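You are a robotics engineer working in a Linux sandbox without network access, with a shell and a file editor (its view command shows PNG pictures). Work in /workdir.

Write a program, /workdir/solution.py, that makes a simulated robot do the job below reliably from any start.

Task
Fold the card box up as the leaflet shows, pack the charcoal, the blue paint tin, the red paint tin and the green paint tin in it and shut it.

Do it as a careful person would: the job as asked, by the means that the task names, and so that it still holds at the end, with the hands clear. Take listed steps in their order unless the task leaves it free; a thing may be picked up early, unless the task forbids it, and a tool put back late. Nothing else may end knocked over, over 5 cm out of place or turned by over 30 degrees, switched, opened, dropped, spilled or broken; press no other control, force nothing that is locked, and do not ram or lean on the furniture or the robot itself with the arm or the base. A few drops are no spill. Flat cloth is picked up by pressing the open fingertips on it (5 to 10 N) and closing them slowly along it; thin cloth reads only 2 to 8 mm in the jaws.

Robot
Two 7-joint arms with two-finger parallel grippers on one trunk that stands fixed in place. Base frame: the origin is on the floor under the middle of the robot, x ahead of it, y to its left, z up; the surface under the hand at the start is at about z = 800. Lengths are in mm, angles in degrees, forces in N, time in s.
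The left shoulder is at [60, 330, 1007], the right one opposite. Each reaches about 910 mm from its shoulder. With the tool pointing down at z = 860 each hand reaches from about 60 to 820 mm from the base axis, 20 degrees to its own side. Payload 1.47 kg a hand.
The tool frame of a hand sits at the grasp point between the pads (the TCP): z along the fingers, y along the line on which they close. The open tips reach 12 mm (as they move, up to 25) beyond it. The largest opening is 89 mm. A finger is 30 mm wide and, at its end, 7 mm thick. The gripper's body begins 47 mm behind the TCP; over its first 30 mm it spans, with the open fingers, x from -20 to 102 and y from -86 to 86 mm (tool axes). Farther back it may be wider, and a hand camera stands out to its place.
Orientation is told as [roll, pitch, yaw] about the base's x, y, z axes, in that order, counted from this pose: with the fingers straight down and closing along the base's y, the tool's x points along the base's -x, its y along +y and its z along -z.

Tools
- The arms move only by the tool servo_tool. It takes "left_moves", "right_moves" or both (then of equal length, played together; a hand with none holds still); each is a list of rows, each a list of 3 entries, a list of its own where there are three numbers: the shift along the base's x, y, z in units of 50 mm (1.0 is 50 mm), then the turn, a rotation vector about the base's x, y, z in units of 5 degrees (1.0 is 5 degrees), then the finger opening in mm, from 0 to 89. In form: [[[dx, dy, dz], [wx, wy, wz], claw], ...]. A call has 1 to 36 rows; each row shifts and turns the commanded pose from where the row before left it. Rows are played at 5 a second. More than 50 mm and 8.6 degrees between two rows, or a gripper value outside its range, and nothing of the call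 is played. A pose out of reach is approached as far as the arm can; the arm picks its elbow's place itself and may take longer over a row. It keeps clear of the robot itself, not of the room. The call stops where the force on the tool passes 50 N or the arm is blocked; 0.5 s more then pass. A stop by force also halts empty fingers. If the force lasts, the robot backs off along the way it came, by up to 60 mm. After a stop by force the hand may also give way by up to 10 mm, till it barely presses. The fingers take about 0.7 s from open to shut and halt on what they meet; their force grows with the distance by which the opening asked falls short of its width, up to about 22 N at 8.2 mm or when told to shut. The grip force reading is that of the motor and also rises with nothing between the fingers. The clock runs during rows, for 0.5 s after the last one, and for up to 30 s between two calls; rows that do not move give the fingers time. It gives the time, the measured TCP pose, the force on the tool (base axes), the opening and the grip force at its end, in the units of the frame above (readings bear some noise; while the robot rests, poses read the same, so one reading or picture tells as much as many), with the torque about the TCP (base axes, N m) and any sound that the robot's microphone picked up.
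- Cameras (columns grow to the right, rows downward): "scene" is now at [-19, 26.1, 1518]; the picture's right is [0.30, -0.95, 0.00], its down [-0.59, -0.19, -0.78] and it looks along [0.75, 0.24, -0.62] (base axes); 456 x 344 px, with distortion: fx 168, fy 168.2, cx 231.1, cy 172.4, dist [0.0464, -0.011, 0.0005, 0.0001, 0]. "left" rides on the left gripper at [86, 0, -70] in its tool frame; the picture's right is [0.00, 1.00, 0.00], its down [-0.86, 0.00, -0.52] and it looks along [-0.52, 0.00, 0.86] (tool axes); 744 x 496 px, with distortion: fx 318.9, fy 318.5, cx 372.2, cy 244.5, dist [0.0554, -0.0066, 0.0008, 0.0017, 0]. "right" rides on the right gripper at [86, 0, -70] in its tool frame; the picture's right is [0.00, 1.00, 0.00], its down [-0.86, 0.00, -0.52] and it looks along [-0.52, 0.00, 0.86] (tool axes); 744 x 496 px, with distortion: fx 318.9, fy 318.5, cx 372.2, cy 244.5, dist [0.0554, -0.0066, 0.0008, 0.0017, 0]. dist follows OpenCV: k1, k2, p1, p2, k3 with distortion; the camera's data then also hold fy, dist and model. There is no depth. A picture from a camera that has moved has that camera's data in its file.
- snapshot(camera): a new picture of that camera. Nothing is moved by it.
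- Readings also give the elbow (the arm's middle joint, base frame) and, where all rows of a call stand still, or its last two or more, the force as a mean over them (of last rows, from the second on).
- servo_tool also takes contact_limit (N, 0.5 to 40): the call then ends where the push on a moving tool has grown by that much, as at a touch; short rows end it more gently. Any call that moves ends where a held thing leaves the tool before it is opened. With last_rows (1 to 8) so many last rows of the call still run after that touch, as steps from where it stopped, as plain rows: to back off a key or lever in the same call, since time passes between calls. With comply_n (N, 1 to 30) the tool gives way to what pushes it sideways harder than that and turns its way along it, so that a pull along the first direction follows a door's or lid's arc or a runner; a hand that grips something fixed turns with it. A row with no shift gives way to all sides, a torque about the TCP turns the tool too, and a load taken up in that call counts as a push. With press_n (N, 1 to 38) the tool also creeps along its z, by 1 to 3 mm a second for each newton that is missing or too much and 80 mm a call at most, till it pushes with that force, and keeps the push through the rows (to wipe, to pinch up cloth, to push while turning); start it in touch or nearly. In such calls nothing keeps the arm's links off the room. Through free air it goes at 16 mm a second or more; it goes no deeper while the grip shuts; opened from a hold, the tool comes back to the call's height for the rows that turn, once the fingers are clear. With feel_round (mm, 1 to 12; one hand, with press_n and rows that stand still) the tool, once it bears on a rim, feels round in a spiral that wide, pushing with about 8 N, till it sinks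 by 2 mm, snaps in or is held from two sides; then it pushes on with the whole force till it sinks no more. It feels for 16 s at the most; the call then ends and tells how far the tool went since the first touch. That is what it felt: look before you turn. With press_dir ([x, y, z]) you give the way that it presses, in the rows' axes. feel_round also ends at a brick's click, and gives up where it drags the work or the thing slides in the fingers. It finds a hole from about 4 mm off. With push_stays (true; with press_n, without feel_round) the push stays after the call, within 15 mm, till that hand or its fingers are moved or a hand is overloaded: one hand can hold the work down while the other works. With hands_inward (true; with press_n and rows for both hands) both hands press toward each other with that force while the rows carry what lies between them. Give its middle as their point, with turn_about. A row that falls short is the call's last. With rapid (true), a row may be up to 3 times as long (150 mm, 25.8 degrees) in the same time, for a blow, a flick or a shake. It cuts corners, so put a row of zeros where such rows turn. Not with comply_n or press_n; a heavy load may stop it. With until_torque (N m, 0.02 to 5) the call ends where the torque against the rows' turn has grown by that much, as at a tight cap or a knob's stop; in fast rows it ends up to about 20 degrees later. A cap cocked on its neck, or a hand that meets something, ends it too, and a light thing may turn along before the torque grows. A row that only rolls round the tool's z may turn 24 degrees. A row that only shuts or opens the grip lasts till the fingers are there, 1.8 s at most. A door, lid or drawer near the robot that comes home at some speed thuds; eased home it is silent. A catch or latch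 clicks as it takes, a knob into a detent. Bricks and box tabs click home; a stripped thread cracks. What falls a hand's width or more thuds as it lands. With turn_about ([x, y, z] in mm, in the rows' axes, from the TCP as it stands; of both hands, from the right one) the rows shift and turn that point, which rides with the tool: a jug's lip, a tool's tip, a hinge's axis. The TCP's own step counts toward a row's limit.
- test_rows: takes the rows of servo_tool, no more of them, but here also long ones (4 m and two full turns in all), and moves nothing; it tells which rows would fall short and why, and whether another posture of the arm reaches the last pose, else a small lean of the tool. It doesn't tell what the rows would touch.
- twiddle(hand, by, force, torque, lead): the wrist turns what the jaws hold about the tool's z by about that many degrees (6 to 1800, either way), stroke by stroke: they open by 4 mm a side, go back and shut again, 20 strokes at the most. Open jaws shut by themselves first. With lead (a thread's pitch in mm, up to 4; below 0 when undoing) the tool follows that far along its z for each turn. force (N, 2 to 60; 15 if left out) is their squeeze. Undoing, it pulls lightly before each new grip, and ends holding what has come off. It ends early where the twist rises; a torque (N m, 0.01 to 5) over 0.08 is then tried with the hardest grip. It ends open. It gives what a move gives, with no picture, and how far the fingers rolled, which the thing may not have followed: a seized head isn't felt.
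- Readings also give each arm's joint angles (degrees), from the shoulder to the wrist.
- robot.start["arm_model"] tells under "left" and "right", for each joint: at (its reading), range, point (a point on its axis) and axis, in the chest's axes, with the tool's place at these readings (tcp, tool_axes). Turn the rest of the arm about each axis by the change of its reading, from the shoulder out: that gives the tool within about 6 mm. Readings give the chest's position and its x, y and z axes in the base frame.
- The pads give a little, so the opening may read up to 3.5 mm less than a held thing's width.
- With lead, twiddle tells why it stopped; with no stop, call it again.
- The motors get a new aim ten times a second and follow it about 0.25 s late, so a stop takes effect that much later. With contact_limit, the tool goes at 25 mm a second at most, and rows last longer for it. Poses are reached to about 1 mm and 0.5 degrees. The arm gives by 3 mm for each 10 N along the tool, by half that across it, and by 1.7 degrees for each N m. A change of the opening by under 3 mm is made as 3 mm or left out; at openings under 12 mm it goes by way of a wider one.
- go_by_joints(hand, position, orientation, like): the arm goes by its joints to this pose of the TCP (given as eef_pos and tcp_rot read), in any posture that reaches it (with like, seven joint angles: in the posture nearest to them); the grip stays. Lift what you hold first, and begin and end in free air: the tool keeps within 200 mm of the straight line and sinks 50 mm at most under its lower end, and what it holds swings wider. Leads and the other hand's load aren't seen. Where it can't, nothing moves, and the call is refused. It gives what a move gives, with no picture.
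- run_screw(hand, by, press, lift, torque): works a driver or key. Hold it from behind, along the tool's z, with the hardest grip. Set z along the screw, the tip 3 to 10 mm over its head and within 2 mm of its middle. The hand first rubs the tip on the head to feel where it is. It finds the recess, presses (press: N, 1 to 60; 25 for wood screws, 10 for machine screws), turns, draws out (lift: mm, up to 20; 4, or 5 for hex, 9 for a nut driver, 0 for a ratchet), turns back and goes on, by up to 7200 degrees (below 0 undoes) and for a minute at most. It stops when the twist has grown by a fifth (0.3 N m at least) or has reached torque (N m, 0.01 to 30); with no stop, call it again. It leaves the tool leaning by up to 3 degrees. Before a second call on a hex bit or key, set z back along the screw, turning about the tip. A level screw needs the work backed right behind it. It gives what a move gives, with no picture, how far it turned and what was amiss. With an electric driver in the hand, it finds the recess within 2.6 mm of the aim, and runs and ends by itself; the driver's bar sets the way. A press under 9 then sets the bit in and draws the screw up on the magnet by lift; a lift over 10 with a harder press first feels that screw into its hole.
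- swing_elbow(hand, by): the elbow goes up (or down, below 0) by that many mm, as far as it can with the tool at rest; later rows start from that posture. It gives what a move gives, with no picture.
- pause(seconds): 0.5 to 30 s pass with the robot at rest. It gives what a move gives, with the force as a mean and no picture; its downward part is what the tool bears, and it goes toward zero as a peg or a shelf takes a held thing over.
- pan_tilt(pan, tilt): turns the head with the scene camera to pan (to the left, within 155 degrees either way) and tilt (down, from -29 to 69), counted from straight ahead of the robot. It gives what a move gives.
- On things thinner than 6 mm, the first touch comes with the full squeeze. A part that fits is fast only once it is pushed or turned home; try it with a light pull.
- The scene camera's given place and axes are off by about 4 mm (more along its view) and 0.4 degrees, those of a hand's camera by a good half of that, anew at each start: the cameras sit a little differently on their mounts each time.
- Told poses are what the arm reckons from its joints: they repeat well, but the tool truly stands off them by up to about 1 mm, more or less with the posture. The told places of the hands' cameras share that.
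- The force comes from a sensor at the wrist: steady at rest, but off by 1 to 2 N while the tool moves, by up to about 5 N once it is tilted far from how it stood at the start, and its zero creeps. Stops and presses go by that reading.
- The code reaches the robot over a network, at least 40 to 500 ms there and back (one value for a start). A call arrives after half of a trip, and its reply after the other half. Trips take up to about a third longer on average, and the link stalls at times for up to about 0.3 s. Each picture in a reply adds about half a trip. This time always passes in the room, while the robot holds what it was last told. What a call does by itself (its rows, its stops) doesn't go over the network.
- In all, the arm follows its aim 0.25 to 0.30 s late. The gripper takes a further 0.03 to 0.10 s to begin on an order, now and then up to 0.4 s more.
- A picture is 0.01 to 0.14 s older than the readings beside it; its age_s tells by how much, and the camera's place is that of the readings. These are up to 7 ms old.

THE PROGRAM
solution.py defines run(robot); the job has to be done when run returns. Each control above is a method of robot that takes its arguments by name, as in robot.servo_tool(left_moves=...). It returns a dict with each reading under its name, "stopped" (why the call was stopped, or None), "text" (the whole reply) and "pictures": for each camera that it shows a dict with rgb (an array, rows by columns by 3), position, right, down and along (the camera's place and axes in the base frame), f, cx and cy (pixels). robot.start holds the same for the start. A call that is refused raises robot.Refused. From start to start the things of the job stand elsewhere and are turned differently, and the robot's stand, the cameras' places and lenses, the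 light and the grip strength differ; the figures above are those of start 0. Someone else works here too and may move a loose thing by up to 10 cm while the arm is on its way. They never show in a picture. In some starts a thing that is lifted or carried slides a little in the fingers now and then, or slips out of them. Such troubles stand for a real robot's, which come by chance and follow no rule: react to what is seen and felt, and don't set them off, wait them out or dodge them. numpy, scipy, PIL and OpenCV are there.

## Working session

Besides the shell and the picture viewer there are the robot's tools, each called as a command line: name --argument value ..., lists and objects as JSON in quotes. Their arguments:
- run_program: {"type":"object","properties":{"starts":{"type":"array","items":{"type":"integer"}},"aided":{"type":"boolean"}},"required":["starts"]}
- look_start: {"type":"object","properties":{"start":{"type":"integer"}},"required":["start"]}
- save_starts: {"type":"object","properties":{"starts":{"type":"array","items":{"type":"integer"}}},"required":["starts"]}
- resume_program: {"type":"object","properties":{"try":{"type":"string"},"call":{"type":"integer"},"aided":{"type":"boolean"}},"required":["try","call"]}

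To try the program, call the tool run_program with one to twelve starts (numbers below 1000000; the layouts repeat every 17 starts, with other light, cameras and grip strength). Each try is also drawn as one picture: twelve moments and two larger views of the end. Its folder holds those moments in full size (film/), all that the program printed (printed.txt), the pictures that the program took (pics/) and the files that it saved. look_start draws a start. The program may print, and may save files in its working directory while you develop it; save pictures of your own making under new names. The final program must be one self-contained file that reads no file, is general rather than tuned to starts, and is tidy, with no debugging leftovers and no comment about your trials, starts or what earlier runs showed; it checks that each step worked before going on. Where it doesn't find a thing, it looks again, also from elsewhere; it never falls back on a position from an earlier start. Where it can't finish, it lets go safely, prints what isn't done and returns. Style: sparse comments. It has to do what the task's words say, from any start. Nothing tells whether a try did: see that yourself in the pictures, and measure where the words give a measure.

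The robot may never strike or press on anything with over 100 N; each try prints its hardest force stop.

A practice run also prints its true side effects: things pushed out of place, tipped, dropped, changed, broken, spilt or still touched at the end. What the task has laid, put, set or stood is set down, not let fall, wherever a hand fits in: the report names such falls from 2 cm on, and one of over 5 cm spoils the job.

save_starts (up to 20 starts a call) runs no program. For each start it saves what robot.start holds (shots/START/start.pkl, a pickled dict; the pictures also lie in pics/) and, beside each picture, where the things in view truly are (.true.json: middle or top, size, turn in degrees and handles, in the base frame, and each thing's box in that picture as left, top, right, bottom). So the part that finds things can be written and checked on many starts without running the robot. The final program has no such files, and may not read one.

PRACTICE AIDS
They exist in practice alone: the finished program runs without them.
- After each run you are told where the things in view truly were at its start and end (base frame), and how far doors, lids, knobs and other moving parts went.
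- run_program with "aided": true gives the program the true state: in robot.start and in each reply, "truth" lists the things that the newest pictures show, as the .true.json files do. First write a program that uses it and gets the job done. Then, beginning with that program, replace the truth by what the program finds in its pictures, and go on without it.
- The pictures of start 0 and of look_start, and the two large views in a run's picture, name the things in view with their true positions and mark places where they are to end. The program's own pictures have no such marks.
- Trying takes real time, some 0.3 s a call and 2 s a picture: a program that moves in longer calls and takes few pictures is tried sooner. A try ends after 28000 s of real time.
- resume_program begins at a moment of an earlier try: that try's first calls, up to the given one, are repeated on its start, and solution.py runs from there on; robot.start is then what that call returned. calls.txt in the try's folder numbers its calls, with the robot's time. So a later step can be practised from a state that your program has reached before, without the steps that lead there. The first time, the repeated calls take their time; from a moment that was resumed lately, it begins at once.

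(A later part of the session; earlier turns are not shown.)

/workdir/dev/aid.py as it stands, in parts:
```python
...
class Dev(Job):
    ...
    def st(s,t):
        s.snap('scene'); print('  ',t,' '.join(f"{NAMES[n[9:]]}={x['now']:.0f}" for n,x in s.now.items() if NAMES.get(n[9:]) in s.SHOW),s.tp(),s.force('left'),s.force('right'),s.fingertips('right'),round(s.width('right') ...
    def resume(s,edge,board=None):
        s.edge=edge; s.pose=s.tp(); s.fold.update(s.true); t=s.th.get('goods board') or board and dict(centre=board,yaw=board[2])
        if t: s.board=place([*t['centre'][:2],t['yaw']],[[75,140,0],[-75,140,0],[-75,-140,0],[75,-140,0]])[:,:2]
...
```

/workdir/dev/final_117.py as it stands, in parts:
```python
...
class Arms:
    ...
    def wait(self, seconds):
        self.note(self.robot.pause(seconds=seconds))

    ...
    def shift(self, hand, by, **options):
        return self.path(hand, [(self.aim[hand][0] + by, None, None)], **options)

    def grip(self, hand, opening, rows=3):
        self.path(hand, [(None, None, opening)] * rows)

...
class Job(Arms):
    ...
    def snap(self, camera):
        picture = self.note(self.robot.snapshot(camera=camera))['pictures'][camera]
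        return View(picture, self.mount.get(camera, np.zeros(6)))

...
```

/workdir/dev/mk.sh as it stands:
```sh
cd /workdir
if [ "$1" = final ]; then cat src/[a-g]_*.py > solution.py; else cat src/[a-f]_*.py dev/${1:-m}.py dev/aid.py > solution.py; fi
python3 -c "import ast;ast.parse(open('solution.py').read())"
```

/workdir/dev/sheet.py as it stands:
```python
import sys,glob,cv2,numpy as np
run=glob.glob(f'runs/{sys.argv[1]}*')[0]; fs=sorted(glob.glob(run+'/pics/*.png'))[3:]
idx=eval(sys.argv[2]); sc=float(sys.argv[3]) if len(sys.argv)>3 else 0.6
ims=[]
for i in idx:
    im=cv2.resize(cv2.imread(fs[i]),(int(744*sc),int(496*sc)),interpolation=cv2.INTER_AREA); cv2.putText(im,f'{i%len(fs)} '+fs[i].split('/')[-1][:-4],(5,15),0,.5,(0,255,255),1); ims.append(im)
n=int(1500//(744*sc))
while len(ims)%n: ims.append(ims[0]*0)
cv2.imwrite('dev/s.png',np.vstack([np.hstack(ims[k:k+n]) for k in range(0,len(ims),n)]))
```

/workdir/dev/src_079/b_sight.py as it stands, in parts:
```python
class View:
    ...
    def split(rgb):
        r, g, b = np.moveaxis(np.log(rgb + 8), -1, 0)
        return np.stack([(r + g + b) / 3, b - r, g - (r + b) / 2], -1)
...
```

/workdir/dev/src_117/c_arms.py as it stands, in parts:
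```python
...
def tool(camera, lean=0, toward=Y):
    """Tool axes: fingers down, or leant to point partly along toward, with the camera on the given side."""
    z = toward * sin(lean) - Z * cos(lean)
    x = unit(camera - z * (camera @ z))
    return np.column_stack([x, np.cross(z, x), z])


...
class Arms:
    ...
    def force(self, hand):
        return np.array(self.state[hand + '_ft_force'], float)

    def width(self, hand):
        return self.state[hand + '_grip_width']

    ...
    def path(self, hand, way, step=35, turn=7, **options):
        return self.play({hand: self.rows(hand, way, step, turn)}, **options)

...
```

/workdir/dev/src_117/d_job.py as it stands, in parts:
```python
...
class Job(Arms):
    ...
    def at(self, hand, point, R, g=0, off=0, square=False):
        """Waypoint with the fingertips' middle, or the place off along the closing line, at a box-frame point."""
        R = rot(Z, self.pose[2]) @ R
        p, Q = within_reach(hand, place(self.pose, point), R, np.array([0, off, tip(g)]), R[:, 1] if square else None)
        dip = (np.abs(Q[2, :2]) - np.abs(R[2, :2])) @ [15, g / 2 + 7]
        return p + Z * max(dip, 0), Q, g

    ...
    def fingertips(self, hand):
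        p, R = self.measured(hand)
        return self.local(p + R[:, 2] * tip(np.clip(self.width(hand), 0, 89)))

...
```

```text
truly, parts that move: card box left side turns from 90 (shut) to 0 (open) degrees: 0 at the start, 0 to 154.3 on the way, 89.7 at the end; card box left front ear turns from 90 (shut) to 0 (open) degrees: -0 at the start, -57.1 to 149.2 on the way, 89.6 at the end; card box left back ear turns from 90 (shut) to 0 (open) degrees: 0 at the start, -57 to 146.1 on the way, 89.5 at the end; card box front wall turns from 90 (shut) to 0 (open) degrees: -0 at the start, -0.1 to 90.5 on the way, 89.5 at the end; card box left lid wing turns from 90 (shut) to 0 (open) degrees: 0 at the start, 0 to 159.5 on the way, 89.7 at the end; card box wall top turns from 90 (shut) to 0 (open) degrees: -0 at the start, -0 to 84.1 on the way, 81.9 at the end; card box back wall turns from 90 (shut) to 0 (open) degrees: -0 at the start, -0 to 90.5 on the way, 87.7 at the end; card box inner wall turns from 90 (shut) to 0 (open) degrees: -0 at the start, -0 to 109.6 on the way, 97.2 at the end
The box is folded, packed and shut.

start 339: the program ran to its end; ended at 1207 s after 488 calls; force stops 0; side effects: none; picture: runs/117_start339/film.png
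truly, at the start (base frame, mm): card box middle [609.0, 304.0, 801.0], turned -41.0 degrees; charcoal middle [487.0, -5.0, 819.0], turned -106.0 degrees; card box inside top [610.0, 305.0, 803.0], turned -41.0 degrees; blue paint tin middle [688.0, -36.0, 819.0], turned -119.0 degrees; red paint tin middle [607.0, -82.0, 819.0], turned -104.0 degrees; green paint tin middle [570.0, 4.0, 819.0], turned -89.0 degrees; card box left front ear middle [450.0, 300.0, 801.0], turned to -0.0 degrees (shut 90.0, open 0.0); card box inner wall middle [501.0, 180.0, 801.0], turned to -0.0 degrees (shut 90.0, open 0.0); card box wall top middle [519.0, 201.0, 801.0], turned to -0.0 degrees (shut 90.0, open 0.0); card box front wall middle [538.0, 223.0, 801.0], turned to -0.0 degrees (shut 90.0, open 0.0); card box left side middle [520.0, 381.0, 801.0], turned to 0.0 degrees (shut 90.0, open 0.0); goods board middle [582.0, -37.0, 804.0], turned -109.0 degrees; card box right front ear middle [627.0, 146.0, 801.0], turned to -0.0 degrees (shut 90.0, open 0.0); card box left back ear middle [590.0, 461.0, 801.0], turned to 0.0 degrees (shut 90.0, open 0.0); card box back wall middle [679.0, 385.0, 801.0], turned to -0.0 degrees (shut 90.0, open 0.0); card box right side middle [697.0, 227.0, 801.0], turned to 0.0 degrees (shut 90.0, open 0.0)
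truly, at the end (base frame, mm): card box middle [533.0, 179.0, 801.0], turned -1.0 degrees; card box inside top [533.0, 180.0, 803.0], turned -1.0 degrees; card box lid middle [533.0, 186.0, 850.0], turned to 94.5 degrees (shut 90.0, open 0.0); card box wall top middle [532.0, 100.0, 853.0], turned to 84.3 degrees (shut 90.0, open 0.0); card box right lid wing middle [618.0, 182.0, 830.0], turned to 95.4 degrees (shut 90.0, open 0.0); card box inner wall middle [532.0, 104.0, 828.0], turned to 94.8 degrees (shut 90.0, open 0.0); card box lid flap middle [532.0, 109.0, 826.0], turned to 85.3 degrees (shut 90.0, open 0.0); card box front wall middle [532.0, 97.0, 827.0], turned to 89.5 degrees (shut 90.0, open 0.0); card box right side middle [625.0, 177.0, 827.0], turned to 90.2 degrees (shut 90.0, open 0.0); card box back wall middle [534.0, 261.0, 827.0], turned to 87.7 degrees (shut 90.0, open 0.0); card box left lid wing middle [446.0, 184.0, 830.0], turned to 90.1 degrees (shut 90.0, open 0.0); card box right front ear middle [594.0, 99.0, 827.0], turned to 89.6 degrees (shut 90.0, open 0.0); card box right back ear middle [597.0, 256.0, 827.0], turned to 89.5 degrees (shut 90.0, open 0.0); card box left side middle [442.0, 180.0, 827.0], turned to 89.7 degrees (shut 90.0, open 0.0); goods board middle [582.0, -37.0, 804.0], turned -109.0 degrees; tube tray middle [510.0, -500.0, 815.0], turned 90.0 degrees
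truly, parts that move: card box left front ear turns from 90 (shut) to 0 (open) degrees: -0 at the start, -52.4 to 147.4 on the way, 89.6 at the end; card box inner wall turns from 90 (shut) to 0 (open) degrees: -0 at the start, -0.3 to 109.1 on the way, 94.8 at the end; card box wall top turns from 90 (shut) to 0 (open) degrees: -0 at the start, -0 to 86.8 on the way, 84.3 at the end; card box front wall turns from 90 (shut) to 0 (open) degrees: -0 at the start, -0.1 to 90.5 on the way, 89.5 at the end; card box left side turns from 90 (shut) to 0 (open) degrees: 0 at the start, 0 to 152.9 on the way, 89.7 at the end; card box right front ear turns from 90 (shut) to 0 (open) degrees: -0 at the start, -37 to 149.7 on the way, 89.6 at the end; card box left back ear turns from 90 (shut) to 0 (open) degrees: 0 at the start, -52.3 to 145.4 on the way, 90 at the end; card box back wall turns from 90 (shut) to 0 (open) degrees: -0 at the start, -0 to 90.5 on the way, 87.7 at the end
fold up the sides: not right yet
The box is folded, packed and shut.
```

```bash
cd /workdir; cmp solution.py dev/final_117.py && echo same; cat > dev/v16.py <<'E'
import glob,cv2,numpy as np
ims=[]
for d in sorted(glob.glob('/workdir/runs/117_*')):
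    for cam in ('right','left'):
        im=cv2.resize(cv2.imread(sorted(glob.glob(d+f'/pics/*_{cam}.png'))[-1])[:330,100:644],(372,226),interpolation=cv2.INTER_AREA)
        cv2.putText(im,d[-3:]+' '+cam,(5,15),0,.5,(0,255,255),1); ims.append(im)
cv2.imwrite('/workdir/dev/s.png',np.vstack([np.hstack(ims[k:k+4]) for k in range(0,len(ims),4)]))
E
python3 dev/v16.py
```

```text
same
```

View /workdir/dev/s.png

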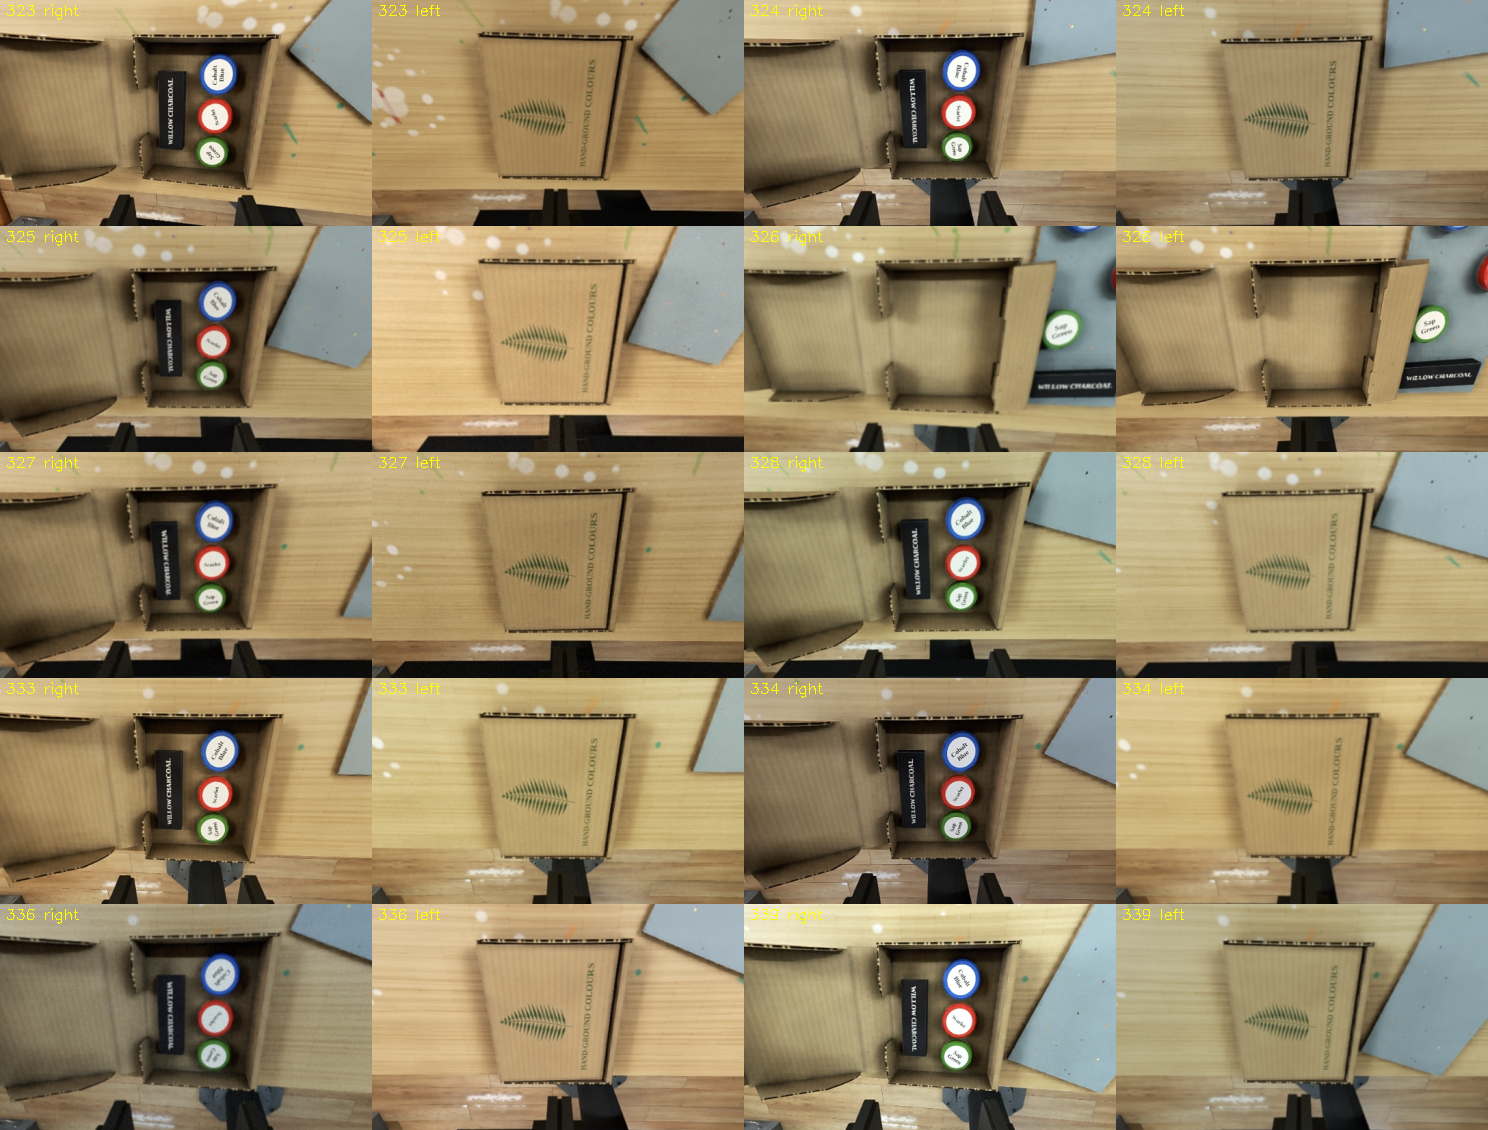

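```bash
cd /workdir; python3 dev/sheet.py 117_start326 "range(-20,-4)" 0.5; ls runs/117_start326/pics | grep png | tail -24 | tr '\n' ' '; grep snapshot runs/117_start326/calls.txt | tail -24 | tr '\n' ';'; cat runs/117_start326/printed.txt
```

```text
297_right.png 307_right.png 339_right.png 380_right.png 384_right.png 394_right.png 402_left.png 424_left.png 435_left.png 445_left.png 467_left.png 489_left.png 497_left.png 502_right.png 504_right.png 506_right.png 515_left.png 519_right.png 521_right.png 523_right.png 531_left.png 535_right.png 543_left.png 546_right.png 251 613.5 s snapshot;260 643.7 s snapshot;290 718.1 s snapshot;329 790.1 s snapshot;333 797.2 s snapshot;342 814.1 s snapshot;350 830.1 s snapshot;371 875.8 s snapshot;381 906.8 s snapshot;391 927.6 s snapshot;412 978.1 s snapshot;433 1028.5 s snapshot;441 1050.0 s snapshot;445 1058.3 s snapshot;447 1060.0 s snapshot;449 1062.5 s snapshot;458 1080.7 s snapshot;462 1088.0 s snapshot;464 1090.6 s snapshot;466 1093.0 s snapshot;474 1108.0 s snapshot;477 1115.1 s snapshot;485 1130.0 s snapshot;488 1137.1 s snapshot;fold up the sides: not right yet
stand the lid up: something is in the way
stand the lid up: something is in the way
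stand the lid up: something is in the way
stand the lid up: something is in the way
stand the lid up: it did not work
Not done: stand the lid up, pack the charcoal, pack the blue paint tin, pack the red paint tin, pack the green paint tin, shut the lid
```

View /workdir/dev/s.png

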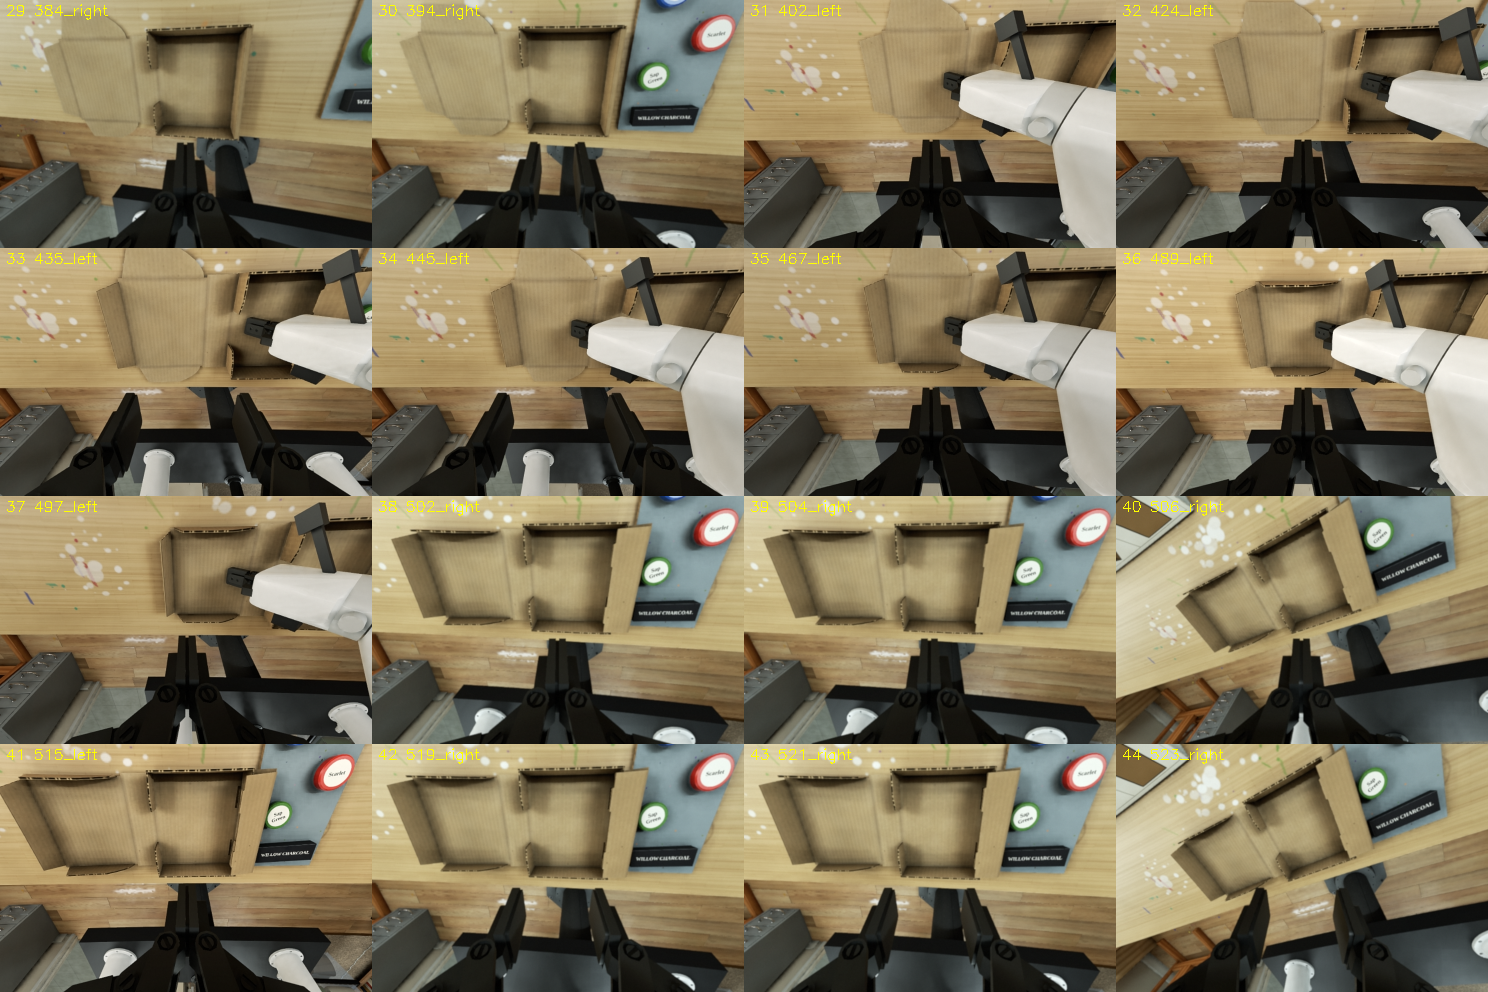

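```bash
cd /workdir; sed -n 290,329p runs/117_start326/calls.txt | tr '\n' ';'; echo; python3 - <<'E'
import glob
for d in sorted(glob.glob('runs/11[057]_*')):
    L=[l.split() for l in open(d+'/calls.txt')]
    sn=[int(l[0]) for l in L if l[-1]=='snapshot']
    for a,b in zip(sn,sn[1:]):
        seg=L[a:b-1]
        if len(seg)>=12 and not any(l[-1]=='pause' for l in seg) and 400<float(seg[0][1])<950:
            ts=[float(l[1]) for l in L[a-1:b]]; dt=[round(y-x,1) for x,y in zip(ts,ts[1:])]
            if sum(dt)>35: print(d[5:],a,len(seg),round(sum(dt)),dt if len(seg)>27 else '')
E
```

```text
290 718.1 s snapshot;291 720.8 s servo_tool;292 723.5 s servo_tool;293 726.0 s servo_tool;294 729.1 s servo_tool;295 730.0 s servo_tool;296 735.6 s servo_tool;297 738.8 s servo_tool;298 740.3 s servo_tool;299 742.0 s servo_tool;300 743.2 s servo_tool;301 744.3 s servo_tool;302 745.4 s servo_tool;303 746.6 s servo_tool;304 750.3 s servo_tool;305 752.1 s servo_tool;306 753.8 s servo_tool;307 754.9 s servo_tool;308 756.1 s servo_tool;309 757.2 s servo_tool;310 758.3 s servo_tool;311 759.5 s servo_tool;312 763.0 s servo_tool;313 764.8 s servo_tool;314 766.6 s servo_tool;315 767.7 s servo_tool;316 768.8 s servo_tool;317 769.9 s servo_tool;318 771.1 s servo_tool;319 772.2 s servo_tool;320 773.4 s servo_tool;321 774.5 s servo_tool;322 778.3 s servo_tool;323 780.0 s servo_tool;324 781.7 s servo_tool;325 784.2 s servo_tool;326 786.8 s servo_tool;327 788.4 s servo_tool;328 789.9 s servo_tool;329 790.1 s snapshot;
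110_start204 242 41 77 [3.5, 2.7, 2.6, 3.4, 0.9, 5.6, 2.8, 1.5, 1.8, 1.1, 1.2, 1.2, 1.1, 1.2, 3.3, 2.3, 1.8, 1.2, 1.1, 1.2, 1.1, 1.2, 3.3, 1.8, 1.7, 1.2, 1.1, 1.2, 1.2, 1.1, 1.2, 1.6, 1.7, 0.9, 3.1, 1.8, 2.5, 2.5, 2.4, 1.3, 1.7, 0.2]
110_start204 284 19 40 
110_start205 199 19 43 
110_start207 282 17 36 
110_start208 199 17 40 
110_start209 186 42 78 [3.3, 2.6, 2.5, 2.7, 1.4, 5.3, 3.0, 2.2, 1.7, 1.1, 1.0, 1.1, 1.8, 1.5, 1.5, 1.5, 1.5, 1.5, 1.5, 1.5, 1.4, 1.6, 1.5, 1.5, 1.5, 1.5, 1.6, 1.6, 1.5, 1.6, 1.5, 1.5, 1.6, 1.6, 1.6, 1.5, 1.6, 0.9, 4.7, 1.7, 1.6, 3.1, 0.1]
110_start210 196 16 36 
110_start212 194 27 47 
110_start215 201 18 39 
110_start217 187 17 43 
110_start219 205 17 38 
110_start220 234 28 53 [3.0, 1.7, 2.7, 2.4, 3.0, 0.8, 6.0, 2.7, 1.4, 1.7, 1.0, 1.1, 1.0, 1.7, 1.5, 1.5, 1.5, 1.5, 1.5, 0.9, 1.4, 1.5, 1.6, 0.8, 3.6, 1.7, 1.7, 2.2, 0.0]
115_start306 191 19 45 
115_start308 254 17 40 
115_start309 308 20 40 
115_start312 206 32 58 [2.6, 2.5, 2.4, 3.0, 0.8, 5.4, 2.9, 1.4, 1.5, 1.0, 0.9, 1.0, 1.0, 3.4, 1.5, 1.6, 0.9, 1.0, 0.9, 1.0, 4.1, 1.8, 1.7, 1.0, 0.9, 1.0, 0.9, 1.0, 3.6, 1.6, 1.6, 2.3, 0.0]
115_start313 191 16 39 
115_start314 190 16 38 
115_start315 199 17 38 
115_start316 191 18 40 
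115_start318 185 22 45 
115_start320 206 35 69 [3.4, 3.5, 2.6, 2.5, 5.6, 3.1, 2.1, 1.8, 1.1, 1.1, 1.8, 1.7, 0.9, 1.8, 1.6, 1.7, 0.9, 1.5, 1.6, 1.6, 1.6, 1.6, 1.6, 1.6, 1.6, 1.6, 1.6, 1.7, 1.9, 1.6, 1.0, 4.0, 1.7, 1.8, 2.1, 0.2]
115_start321 197 18 41 
115_start322 202 26 59 
117_start323 247 28 56 [2.5, 1.2, 1.1, 2.9, 2.6, 3.4, 1.0, 5.9, 3.0, 2.2, 1.8, 1.2, 1.2, 1.3, 1.2, 2.8, 2.0, 1.8, 1.3, 1.2, 1.2, 1.2, 1.3, 1.2, 3.0, 1.6, 1.9, 3.0, 0.2]
117_start324 192 24 48 
117_start325 210 17 41 
117_start326 290 38 72 [2.7, 2.7, 2.5, 3.1, 0.9, 5.6, 3.2, 1.5, 1.7, 1.2, 1.1, 1.1, 1.2, 3.7, 1.8, 1.7, 1.1, 1.2, 1.1, 1.1, 1.2, 3.5, 1.8, 1.8, 1.1, 1.1, 1.1, 1.2, 1.1, 1.2, 1.1, 3.8, 1.7, 1.7, 2.5, 2.6, 1.6, 1.5, 0.2]
117_start327 191 26 50 
117_start328 186 24 50 
117_start333 198 17 45 
117_start334 214 16 35 
117_start336 183 18 39 
117_start339 245 19 41 
```

```bash
cd /workdir; cat > dev/t1.py <<'E'
TRACE=('roll_front','press_tabs','front_stands')
def main(s):
    print(s.state['text'][:900])
    s.snap('scene'); s.snap('right'); s.snap('left')
    s.resume(470,(666,-134,-89)); s.holding['left']=(0,55)
    s.st('pressed')
    print({k:v for k,v in s.th.items() if any(w in k for w in ('inner','top','front'))})
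    s.grip('right',56); s.st('open'); s.shift('right',Z*90,step=20); s.st('up'); s.snap('right')
    s.wait(20); s.st('later')
E
sh dev/mk.sh t1
```

```text
(no output)
```

resume_program --try "117_start326" --call 322 --aided true

```text
start 326: the program ran to its end; ended at 805 s after 11 calls; force stops 0; side effects: paint parcel is still touched; picture: runs/118_start326/film.png
truly, at the start (base frame, mm): card box middle [604.0, 293.0, 801.0], turned 170.0 degrees; charcoal middle [566.0, -135.0, 819.0], turned -86.0 degrees; card box inside top [604.0, 292.0, 803.0], turned 170.0 degrees; blue paint tin middle [766.0, -97.0, 819.0], turned -99.0 degrees; red paint tin middle [704.0, -168.0, 819.0], turned -84.0 degrees; green paint tin middle [642.0, -99.0, 819.0], turned -69.0 degrees; card box right back ear middle [471.0, 209.0, 801.0], turned to 0.0 degrees (shut 90.0, open 0.0); card box right side middle [489.0, 314.0, 801.0], turned to -0.0 degrees (shut 90.0, open 0.0); card box lid flap middle [551.0, -9.0, 801.0], turned to 0.0 degrees (shut 90.0, open 0.0); card box right lid wing middle [462.0, 103.0, 801.0], turned to 0.0 degrees (shut 90.0, open 0.0); goods board middle [666.0, -134.0, 804.0], turned -89.0 degrees; card box back wall middle [586.0, 188.0, 801.0], turned to -0.0 degrees (shut 90.0, open 0.0); card box lid middle [568.0, 87.0, 801.0], turned to 0.0 degrees (shut 90.0, open 0.0); card box right front ear middle [508.0, 420.0, 801.0], turned to -0.0 degrees (shut 90.0, open 0.0); card box front wall middle [623.0, 399.0, 801.0], turned to -0.0 degrees (shut 90.0, open 0.0); tube tray middle [560.0, -500.0, 815.0], turned 90.0 degrees
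truly, at the end (base frame, mm): card box middle [579.0, 170.0, 801.0], turned 2.0 degrees; charcoal middle [566.0, -135.0, 819.0], turned -86.0 degrees; card box inside top [579.0, 172.0, 803.0], turned 2.0 degrees; blue paint tin middle [766.0, -97.0, 819.0], turned -99.0 degrees; red paint tin middle [704.0, -168.0, 819.0], turned -84.0 degrees; green paint tin middle [642.0, -99.0, 819.0], turned -69.0 degrees; card box back wall middle [576.0, 278.0, 802.0], turned to 0.0 degrees (shut 90.0, open 0.0); card box right back ear middle [641.0, 251.0, 828.0], turned to 88.2 degrees (shut 90.0, open 0.0); card box left back ear middle [514.0, 248.0, 827.0], turned to 86.7 degrees (shut 90.0, open 0.0); card box wall top middle [581.0, 92.0, 854.0], turned to 69.7 degrees (shut 90.0, open 0.0); card box inner wall middle [581.0, 96.0, 830.0], turned to 108.2 degrees (shut 90.0, open 0.0); card box front wall middle [581.0, 89.0, 827.0], turned to 89.8 degrees (shut 90.0, open 0.0); card box right front ear middle [644.0, 94.0, 828.0], turned to 89.6 degrees (shut 90.0, open 0.0); card box right side middle [671.0, 173.0, 827.0], turned to 88.3 degrees (shut 90.0, open 0.0); card box left side middle [487.0, 168.0, 827.0], turned to 89.1 degrees (shut 90.0, open 0.0); card box lid middle [573.0, 380.0, 802.0], turned to -0.0 degrees (shut 90.0, open 0.0)
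truly, parts that move: card box right back ear turns from 90 (shut) to 0 (open) degrees: 0 at the start, -27.9 to 149.2 on the way, 88.2 at the end; card box right side turns from 90 (shut) to 0 (open) degrees: -0 at the start, -0 to 146.8 on the way, 88.3 at the end; card box lid flap turns from 90 (shut) to 0 (open) degrees: 0 at the start, 0 to 0 on the way, 0 at the end; card box right lid wing turns from 90 (shut) to 0 (open) degrees: 0 at the start, 0 to 0.1 on the way, 0.1 at the end; card box back wall turns from 90 (shut) to 0 (open) degrees: -0 at the start, -0 to 1.8 on the way, 0 at the end; card box lid turns from 90 (shut) to 0 (open) degrees: 0 at the start, -0.5 to 0 on the way, -0 at the end; card box right front ear turns from 90 (shut) to 0 (open) degrees: -0 at the start, -27.9 to 148.9 on the way, 89.6 at the end; card box front wall turns from 90 (shut) to 0 (open) degrees: -0 at the start, -0.1 to 90.6 on the way, 89.8 at the end
```

```bash
cd /workdir; cp dev/final_117.py solution.py; cat runs/118*/trace.txt; ls runs/118*/pics | grep png
```

```text
time_s: 778.3
left_eef_pos: [578.3, 242.8, 823.8]
left_tcp_rot: [35.6, 0.7, -177.9]
left_ft_force: [-1.2, 2.5, 33.5]
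left_still pressing with: 32
left_torque: [-0.06, 0.04, 0.05]
left_grip_width: 0.0
left_gripper_force: 22.2
left_joint angles: [-6.6, 23.7, 4.5, 115.2, 45.7, 50.9, -33.2]
left_elbow: [224.9, 345.1, 1253.9]
right_eef_pos: [589.9, 94.1, 838.8]
right_tcp_rot: [0.1, 44.8, -178.5]
right_ft_force: [0.3, 1.1, 0.7]
right_torque: [-0.1, 0.09, -0.12]
right_grip_width: 12.9
right_gripper_force: 0.0
right_joint angles: [94.9, 59.5, -58.0, 104.1, 37.6, 12.0, 29.4]
right_elbow: [81.2, -61.1, 1132.0]
right joints allow a turn about the tool's z of: [160.0, -280.0]
chest position: [-0.6, -0.2, 1007.1]
chest axes: [[1.0, 0.0, 0.0007], [0.0, 1.0, 0.0002], [-0.0007, -0.0002, 1.0]]
head pan, tilt: [6.1, 46.5]
   pressed inner=109 front=90 top=70 back=0 lid=-0 [579. 171.   2.] [-1.2  2.5 33.5] [0.3 1.1 0.7] [ 25.1 -77.4  21.8] 12.9
{'card box inner wall': {'name': 'card box inner wall', 'centre': [581.0, 96.0, 830.0], 'handles': [[581.0, 97.0, 813.0]], 'moves': 'turns', 'axis': [-1.0, -0.03, 0.0], 'pivot': [581.0, 95.0, 855.0], 'now': 109.1, 'shut_open': [90.0, 0.0]}, 'card box front wall': {'name': 'card box front wall', 'centre': [581.0, 89.0, 827.0], 'moves': 'turns', 'axis': [-1.0, -0.03, 0.0], 'pivot': [581.0, 89.0, 802.0], 'now': 89.8, 'shut_open': [90.0, 0.0]}, 'card box wall top': {'name': 'card box wall top', 'centre': [581.0, 92.0, 854.0], 'moves': 'turns', 'axis': [-1.0, -0.03, 0.0], 'pivot': [581.0, 89.0, 853.0], 'now': 69.5, 'shut_open': [90.0, 0.0]}, 'card box right front ear': {'name': 'card box right front ear', 'centre': [644.0, 94.0, 828.0], 'handles': [[621.0, 93.0, 824.0]], 'moves': 'turns', 'axis': [-0.03, 0.0, -1.0], 'pivot': [674.0, 95.0, 828.0], 'now': 89.6, 'shut_open': [90.0, 0.0]}, 'card box left front ear': {'name': 'card box left front ear', 'centre': [519.0, 91.0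, 827.0], 'handles': [[542.0, 91.0, 818.0]], 'moves': 'turns', 'axis': [-0.01, 0.0, 1.0], 'pivot': [489.0, 90.0, 828.0], 'now': 89.6, 'shut_open': [90.0, 0.0]}}
   open inner=109 front=90 top=70 back=0 lid=-0 [579. 171.   2.] [-1.2  2.5 33.7] [0.2 0.7 0.6] [ 23.  -77.9  24.6] 55.5
   up back=0 top=70 inner=109 front=90 lid=-0 [579. 171.   2.] [-1.   2.5 33.4] [-0.1  1.2  0.4] [ 22.6 -77.4 114.5] 55.5
   later back=0 top=70 inner=108 front=90 lid=-0 [579. 170.   2.] [-0.6  2.2 33.6] [0.1 1.1 0.4] [ 22.9 -77.5 114.3] 55.5
375_scene.png
376_right.png
377_left.png
378_scene.png
380_scene.png
382_scene.png
383_right.png
385_scene.png
```

```bash
cd /workdir; cat > dev/t1.py <<'E'
TRACE=('roll_front','press_tabs','front_stands')
def main(s):
    s.snap('scene')
    s.resume(470,(666,-134,-89)); s.holding['left']=(0,55); s.pose=np.array([579,172.6,1.5])
    hand,jaws='right',s.astride
    def st(t):
        s.snap('scene'); a=[s.true[k] for k in ('front','top','inner')]
        print(t,np.array(a),round(sum(a),1),s.force('right'),np.array(s.state['right_torque'])*10,s.fingertips('right'),s.width('right'),s.sounds)
    st('start')
    s.path(hand,[jaws(-75.5,-83.5,12,45)]*4); st('pinch')
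    for z in range(3,-22,-3):
        s.path(hand,[jaws(-75.5,-83.5,z,45)],step=2); st(z)
        if s.force(hand)[2]>33: break
    s.path(hand,[jaws(-73,-86,z,45)]*6); st('opened')
    s.path(hand,[jaws(-73,-86,12,45)],step=6); st('up')
    s.grip('right',56); s.shift('right',Z*90,step=20)
    s.pose=np.array([579,170.6,1.5])
    for x in (50,-50):
        w=lambda z: s.at(hand,[x,-76,z],tool(X),0,0,True)
        s.path(hand,[w(100),w(62)],step=20)
        for z in range(54,36,-2):
            s.path(hand,[w(z)],step=2); st(f'tip {x} {z}')
            if s.force(hand)[2]>30 or 'click' in s.sounds: break
        s.path(hand,[w(70)],step=10); st('up')
E
sh dev/mk.sh t1
```

```text
(no output)
```

resume_program --try "117_start326" --call 322 --aided true

```text
start 326: the program ran to its end; ended at 832 s after 68 calls; force stops 0; side effects: paint parcel is still touched; picture: runs/119_start326/film.png
truly, at the start (base frame, mm): card box middle [604.0, 293.0, 801.0], turned 170.0 degrees; charcoal middle [566.0, -135.0, 819.0], turned -86.0 degrees; card box inside top [604.0, 292.0, 803.0], turned 170.0 degrees; blue paint tin middle [766.0, -97.0, 819.0], turned -99.0 degrees; red paint tin middle [704.0, -168.0, 819.0], turned -84.0 degrees; green paint tin middle [642.0, -99.0, 819.0], turned -69.0 degrees; card box right back ear middle [471.0, 209.0, 801.0], turned to 0.0 degrees (shut 90.0, open 0.0); card box right side middle [489.0, 314.0, 801.0], turned to -0.0 degrees (shut 90.0, open 0.0); card box lid flap middle [551.0, -9.0, 801.0], turned to 0.0 degrees (shut 90.0, open 0.0); card box right lid wing middle [462.0, 103.0, 801.0], turned to 0.0 degrees (shut 90.0, open 0.0); goods board middle [666.0, -134.0, 804.0], turned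 -89.0 degrees; card box back wall middle [586.0, 188.0, 801.0], turned to -0.0 degrees (shut 90.0, open 0.0); card box lid middle [568.0, 87.0, 801.0], turned to 0.0 degrees (shut 90.0, open 0.0); card box right front ear middle [508.0, 420.0, 801.0], turned to -0.0 degrees (shut 90.0, open 0.0); card box front wall middle [623.0, 399.0, 801.0], turned to -0.0 degrees (shut 90.0, open 0.0); tube tray middle [560.0, -500.0, 815.0], turned 90.0 degrees
truly, at the end (base frame, mm): card box middle [579.0, 170.0, 801.0], turned 2.0 degrees; charcoal middle [566.0, -135.0, 819.0], turned -86.0 degrees; card box inside top [579.0, 172.0, 803.0], turned 2.0 degrees; green paint tin middle [642.0, -99.0, 819.0], turned -69.0 degrees; card box back wall middle [576.0, 278.0, 802.0], turned to 0.0 degrees (shut 90.0, open 0.0); card box right back ear middle [641.0, 252.0, 828.0], turned to 88.2 degrees (shut 90.0, open 0.0); card box wall top middle [582.0, 92.0, 854.0], turned to 69.7 degrees (shut 90.0, open 0.0); card box left back ear middle [513.0, 248.0, 827.0], turned to 86.7 degrees (shut 90.0, open 0.0); card box inner wall middle [582.0, 96.0, 830.0], turned to 108.1 degrees (shut 90.0, open 0.0); card box front wall middle [582.0, 89.0, 827.0], turned to 89.7 degrees (shut 90.0, open 0.0); card box left side middle [487.0, 168.0, 827.0], turned to 89.1 degrees (shut 90.0, open 0.0); card box right side middle [672.0, 173.0, 827.0], turned to 88.3 degrees (shut 90.0, open 0.0); card box right front ear middle [645.0, 94.0, 828.0], turned to 89.6 degrees (shut 90.0, open 0.0); card box lid middle [573.0, 380.0, 802.0], turned to -0.0 degrees (shut 90.0, open 0.0); card box left lid wing middle [466.0, 380.0, 802.0], turned to 0.0 degrees (shut 90.0, open 0.0); card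 box lid flap middle [570.0, 477.0, 802.0], turned to 0.0 degrees (shut 90.0, open 0.0)
truly, parts that move: card box right back ear turns from 90 (shut) to 0 (open) degrees: 0 at the start, 0 to 88.2 on the way, 88.2 at the end; card box right side turns from 90 (shut) to 0 (open) degrees: -0 at the start, -0 to 88.3 on the way, 88.3 at the end; card box lid flap turns from 90 (shut) to 0 (open) degrees: 0 at the start, 0 to 0 on the way, 0 at the end; card box right lid wing turns from 90 (shut) to 0 (open) degrees: 0 at the start, 0 to 0 on the way, 0 at the end; card box back wall turns from 90 (shut) to 0 (open) degrees: -0 at the start, -0 to -0 on the way, 0 at the end; card box lid turns from 90 (shut) to 0 (open) degrees: 0 at the start, 0 to 0 on the way, -0 at the end; card box right front ear turns from 90 (shut) to 0 (open) degrees: -0 at the start, -0 to 90.3 on the way, 89.6 at the end; card box front wall turns from 90 (shut) to 0 (open) degrees: -0 at the start, -0 to 90.5 on the way, 89.7 at the end
```

```bash
cd /workdir; cp dev/final_117.py solution.py; cat runs/119*/trace.txt
```

```text
start [ 89.8  69.5 109.1] 268.4 [0.3 1.1 0.7] [-1.   0.9 -1.2] [ 25.7 -78.8  21.8] 12.9 
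pinch [ 89.9  69.4 109.2] 268.5 [1.4 1.  1. ] [ 0.1  1.2 -0.9] [ 25.8 -79.6  22.5] 10.4 
3 [ 89.9  69.4 109.2] 268.5 [-2.  -1.1 10.6] [-0.6  3.3 -1.1] [ 25.9 -80.   21.1] 10.4 
0 [ 89.9  69.4 109.2] 268.5 [-2.9 -1.2 13.3] [-1.   5.4 -1.4] [ 26.1 -79.8  20. ] 10.4 
-3 [ 89.9  69.4 109.2] 268.5 [-2.4 -1.4 16. ] [-1.   6.9 -1.1] [ 26.  -79.8  19.2] 10.4 
-6 [ 89.9  69.4 109.2] 268.5 [-3.4 -2.4 19.1] [-1.   8.5 -0.9] [ 26.  -79.8  18.8] 10.4 
-9 [ 89.9  69.5 109.2] 268.6 [-7.4 -4.  24.5] [-1.7 10.6 -0.9] [ 26.1 -79.7  18.5] 10.4 
-12 [ 89.9  69.5 109.2] 268.6 [-9.  -5.3 28.8] [-1.9 12.2 -1. ] [ 26.2 -79.7  18.1] 10.4 
-15 [ 89.9  69.5 109.2] 268.6 [-7.4 -5.  31.1] [-2.2 13.9 -1.1] [ 26.1 -79.6  18. ] 10.4 
-18 [ 89.9  69.5 109.1] 268.5 [-9.1 -5.7 35.4] [-2.9 15.4 -1.4] [ 25.9 -79.7  17.4] 10.4 
opened [ 90.5  68.7 109.9] 269.1 [-9.7 -5.6 34.1] [-0.3 16.7  0.1] [ 26.4 -78.5  16.6] 13.3 
up [ 89.8  69.5 109.1] 268.4 [0.4 0.7 0.5] [-0.6  0.9 -0.7] [ 24.8 -80.1  22.2] 12.9 
tip 50 54 [ 89.8  69.5 108.9] 268.2 [0.2 1.3 3.9] [-0.6 -0.4 -0.1] [ 50.3 -75.8  58. ] 0.0 
tip 50 52 [ 89.8  69.5 108.9] 268.2 [-3.  -1.1  6.8] [-0.5  0.6  0.2] [ 50.1 -76.3  57.7] 0.0 
tip 50 50 [ 89.8  69.5 108.9] 268.2 [-1.5 -1.1  8.9] [-0.7  0.5  0.2] [ 50.2 -76.3  57.5] 0.0 
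tip 50 48 [ 89.8  69.6 108.8] 268.2 [-4.8 -2.6 11.9] [-0.8  1.7  0.4] [ 50.1 -76.3  57.4] 0.0 
tip 50 46 [ 89.8  69.6 108.8] 268.2 [-3.  -2.3 13.5] [-0.9  1.6  0.3] [ 50.2 -76.3  57.4] 0.0 
tip 50 44 [ 89.9  69.6 108.8] 268.3 [-4.  -3.  16.4] [-1.3  2.3  0.3] [ 50.2 -76.3  57.3] 0.0 
tip 50 42 [ 89.9  69.6 108.8] 268.3 [-4.4 -3.1 17.6] [-1.4  1.9  0.3] [ 50.2 -76.2  57.3] 0.0 
tip 50 40 [ 89.9  69.6 108.7] 268.2 [-4.9 -4.1 19.9] [-1.   3.   0.5] [ 50.2 -76.2  57.3] 0.0 
tip 50 38 [ 89.9  69.6 108.7] 268.2 [-5.9 -4.4 22.3] [-1.6  3.2  0.5] [ 50.2 -76.1  57.2] 0.0 
up [ 89.8  69.6 108.6] 268.0 [-0.8  0.5  0.5] [-0.5 -1.2  0. ] [ 49.6 -76.4  71.7] 0.0 
tip -50 54 [ 89.8  69.6 108.5] 267.9 [-2.5 -0.4  4.6] [-0.7 -0.5  0.1] [-49.6 -76.2  56.7] 0.0 
tip -50 52 [ 89.8  69.7 108.4] 267.9 [-2.4 -1.1  7.9] [-0.7 -0.1  0. ] [-49.6 -76.2  56.5] 0.0 
tip -50 50 [ 89.8  69.7 108.4] 267.9 [-3.7 -2.1 10.5] [-0.7  0.3  0.1] [-49.6 -76.2  56.5] 0.0 
tip -50 48 [ 89.8  69.7 108.3] 267.8 [-5.1 -2.9 13.6] [-1.   0.7  0.1] [-49.6 -76.1  56.4] 0.0 
tip -50 46 [ 89.8  69.7 108.3] 267.8 [-6.5 -3.9 16.6] [-1.  1.  0.] [-49.6 -76.1  56.3] 0.0 
tip -50 44 [ 89.9  69.7 108.2] 267.8 [-6.9 -4.3 18.2] [-1.2  1.7  0.1] [-49.5 -76.1  56.3] 0.0 
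tip -50 42 [ 90.   69.6 108.4] 268.0 [-8.2 -4.8 21. ] [-1.8  2.   0.2] [-49.4 -76.   56.3] 0.0 
tip -50 40 [ 90.5  68.9 109. ] 268.4 [-9.  -5.3 24. ] [-1.8  2.9  0. ] [-49.6 -75.5  56.6] 0.0 
tip -50 38 [ 90.5  68.9 109. ] 268.4 [-10.3  -5.5  26.6] [-1.5  3.  -0.2] [-49.6 -75.4  56.6] 0.0 
up [ 89.7  69.7 108.1] 267.5 [-0.4  0.2  0.6] [-0.2 -0.5  0.1] [-50.  -76.5  69.6] 0.0 
```

```bash
cd /workdir; cat > dev/t1.py <<'E'
TRACE=('roll_front','press_tabs','front_stands')
def main(s):
    s.snap('scene')
    s.resume(470,(666,-134,-89)); s.holding['left']=(0,55); s.pose=np.array([579,172.6,1.5])
    hand,jaws='right',s.astride
    def st(t):
        s.snap('scene'); a=[s.true[k] for k in ('front','top','inner')]
        print(t,np.array(a),round(sum(a),1),s.force('right'),s.fingertips('right'),s.width('right'),s.state['right_gripper_force'],s.sounds)
    for g in (6,3,0):
        i,o=-79.5+g/2,-79.5-g/2
        s.path(hand,[jaws(i,o,12,45)]*4); st(f'pinch {g}')
        for z in range(3,-22,-3):
            s.path(hand,[jaws(i,o,z,45)],step=2)
            if s.force(hand)[2]>28: break
        st(z)
        s.path(hand,[jaws(-73,-86,z,45)]*6); st('opened')
        s.path(hand,[jaws(-73,-86,12,45)],step=6); st('up')
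        if 'click' in s.sounds: break
E
sh dev/mk.sh t1
```

```text
(no output)
```

resume_program --try "117_start326" --call 322 --aided true

```text
start 326: the program ran to its end; ended at 794 s after 15 calls; force stops 0; side effects: paint parcel is still touched; picture: runs/120_start326/film.png
truly, at the start (base frame, mm): card box middle [604.0, 293.0, 801.0], turned 170.0 degrees; charcoal middle [566.0, -135.0, 819.0], turned -86.0 degrees; card box inside top [604.0, 292.0, 803.0], turned 170.0 degrees; blue paint tin middle [766.0, -97.0, 819.0], turned -99.0 degrees; red paint tin middle [704.0, -168.0, 819.0], turned -84.0 degrees; green paint tin middle [642.0, -99.0, 819.0], turned -69.0 degrees; card box right back ear middle [471.0, 209.0, 801.0], turned to 0.0 degrees (shut 90.0, open 0.0); card box right side middle [489.0, 314.0, 801.0], turned to -0.0 degrees (shut 90.0, open 0.0); card box lid flap middle [551.0, -9.0, 801.0], turned to 0.0 degrees (shut 90.0, open 0.0); card box right lid wing middle [462.0, 103.0, 801.0], turned to 0.0 degrees (shut 90.0, open 0.0); goods board middle [666.0, -134.0, 804.0], turned -89.0 degrees; card box back wall middle [586.0, 188.0, 801.0], turned to -0.0 degrees (shut 90.0, open 0.0); card box lid middle [568.0, 87.0, 801.0], turned to 0.0 degrees (shut 90.0, open 0.0); card box right front ear middle [508.0, 420.0, 801.0], turned to -0.0 degrees (shut 90.0, open 0.0); card box front wall middle [623.0, 399.0, 801.0], turned to -0.0 degrees (shut 90.0, open 0.0); tube tray middle [560.0, -500.0, 815.0], turned 90.0 degrees
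truly, at the end (base frame, mm): card box middle [579.0, 171.0, 801.0], turned 2.0 degrees; charcoal middle [566.0, -135.0, 819.0], turned -86.0 degrees; card box inside top [579.0, 172.0, 803.0], turned 2.0 degrees; blue paint tin middle [766.0, -97.0, 819.0], turned -99.0 degrees; red paint tin middle [704.0, -168.0, 819.0], turned -84.0 degrees; green paint tin middle [642.0, -99.0, 819.0], turned -69.0 degrees; card box inner wall middle [581.0, 96.0, 828.0], turned to 91.5 degrees (shut 90.0, open 0.0); card box wall top middle [581.0, 92.0, 853.0], turned to 87.7 degrees (shut 90.0, open 0.0); card box front wall middle [582.0, 89.0, 827.0], turned to 89.4 degrees (shut 90.0, open 0.0); card box back wall middle [576.0, 278.0, 802.0], turned to 0.0 degrees (shut 90.0, open 0.0); card box right front ear middle [644.0, 94.0, 827.0], turned to 89.6 degrees (shut 90.0, open 0.0); card box right back ear middle [640.0, 252.0, 827.0], turned to 88.2 degrees (shut 90.0, open 0.0); card box left back ear middle [513.0, 249.0, 827.0], turned to 86.7 degrees (shut 90.0, open 0.0); card box right side middle [671.0, 173.0, 827.0], turned to 89.1 degrees (shut 90.0, open 0.0); card box left side middle [487.0, 168.0, 827.0], turned to 89.2 degrees (shut 90.0, open 0.0); card box lid middle [573.0, 380.0, 802.0], turned to -0.0 degrees (shut 90.0, open 0.0)
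truly, parts that move: card box right back ear turns from 90 (shut) to 0 (open) degrees: 0 at the start, 0 to 88.2 on the way, 88.2 at the end; card box right side turns from 90 (shut) to 0 (open) degrees: -0 at the start, -0 to 89.1 on the way, 89.1 at the end; card box lid flap turns from 90 (shut) to 0 (open) degrees: 0 at the start, 0 to 0 on the way, 0 at the end; card box right lid wing turns from 90 (shut) to 0 (open) degrees: 0 at the start, 0 to 0 on the way, 0 at the end; card box back wall turns from 90 (shut) to 0 (open) degrees: -0 at the start, -0 to -0 on the way, 0 at the end; card box lid turns from 90 (shut) to 0 (open) degrees: 0 at the start, 0 to 0 on the way, -0 at the end; card box right front ear turns from 90 (shut) to 0 (open) degrees: -0 at the start, -0 to 90.5 on the way, 89.6 at the end; card box front wall turns from 90 (shut) to 0 (open) degrees: -0 at the start, -0 to 90.5 on the way, 89.4 at the end
```

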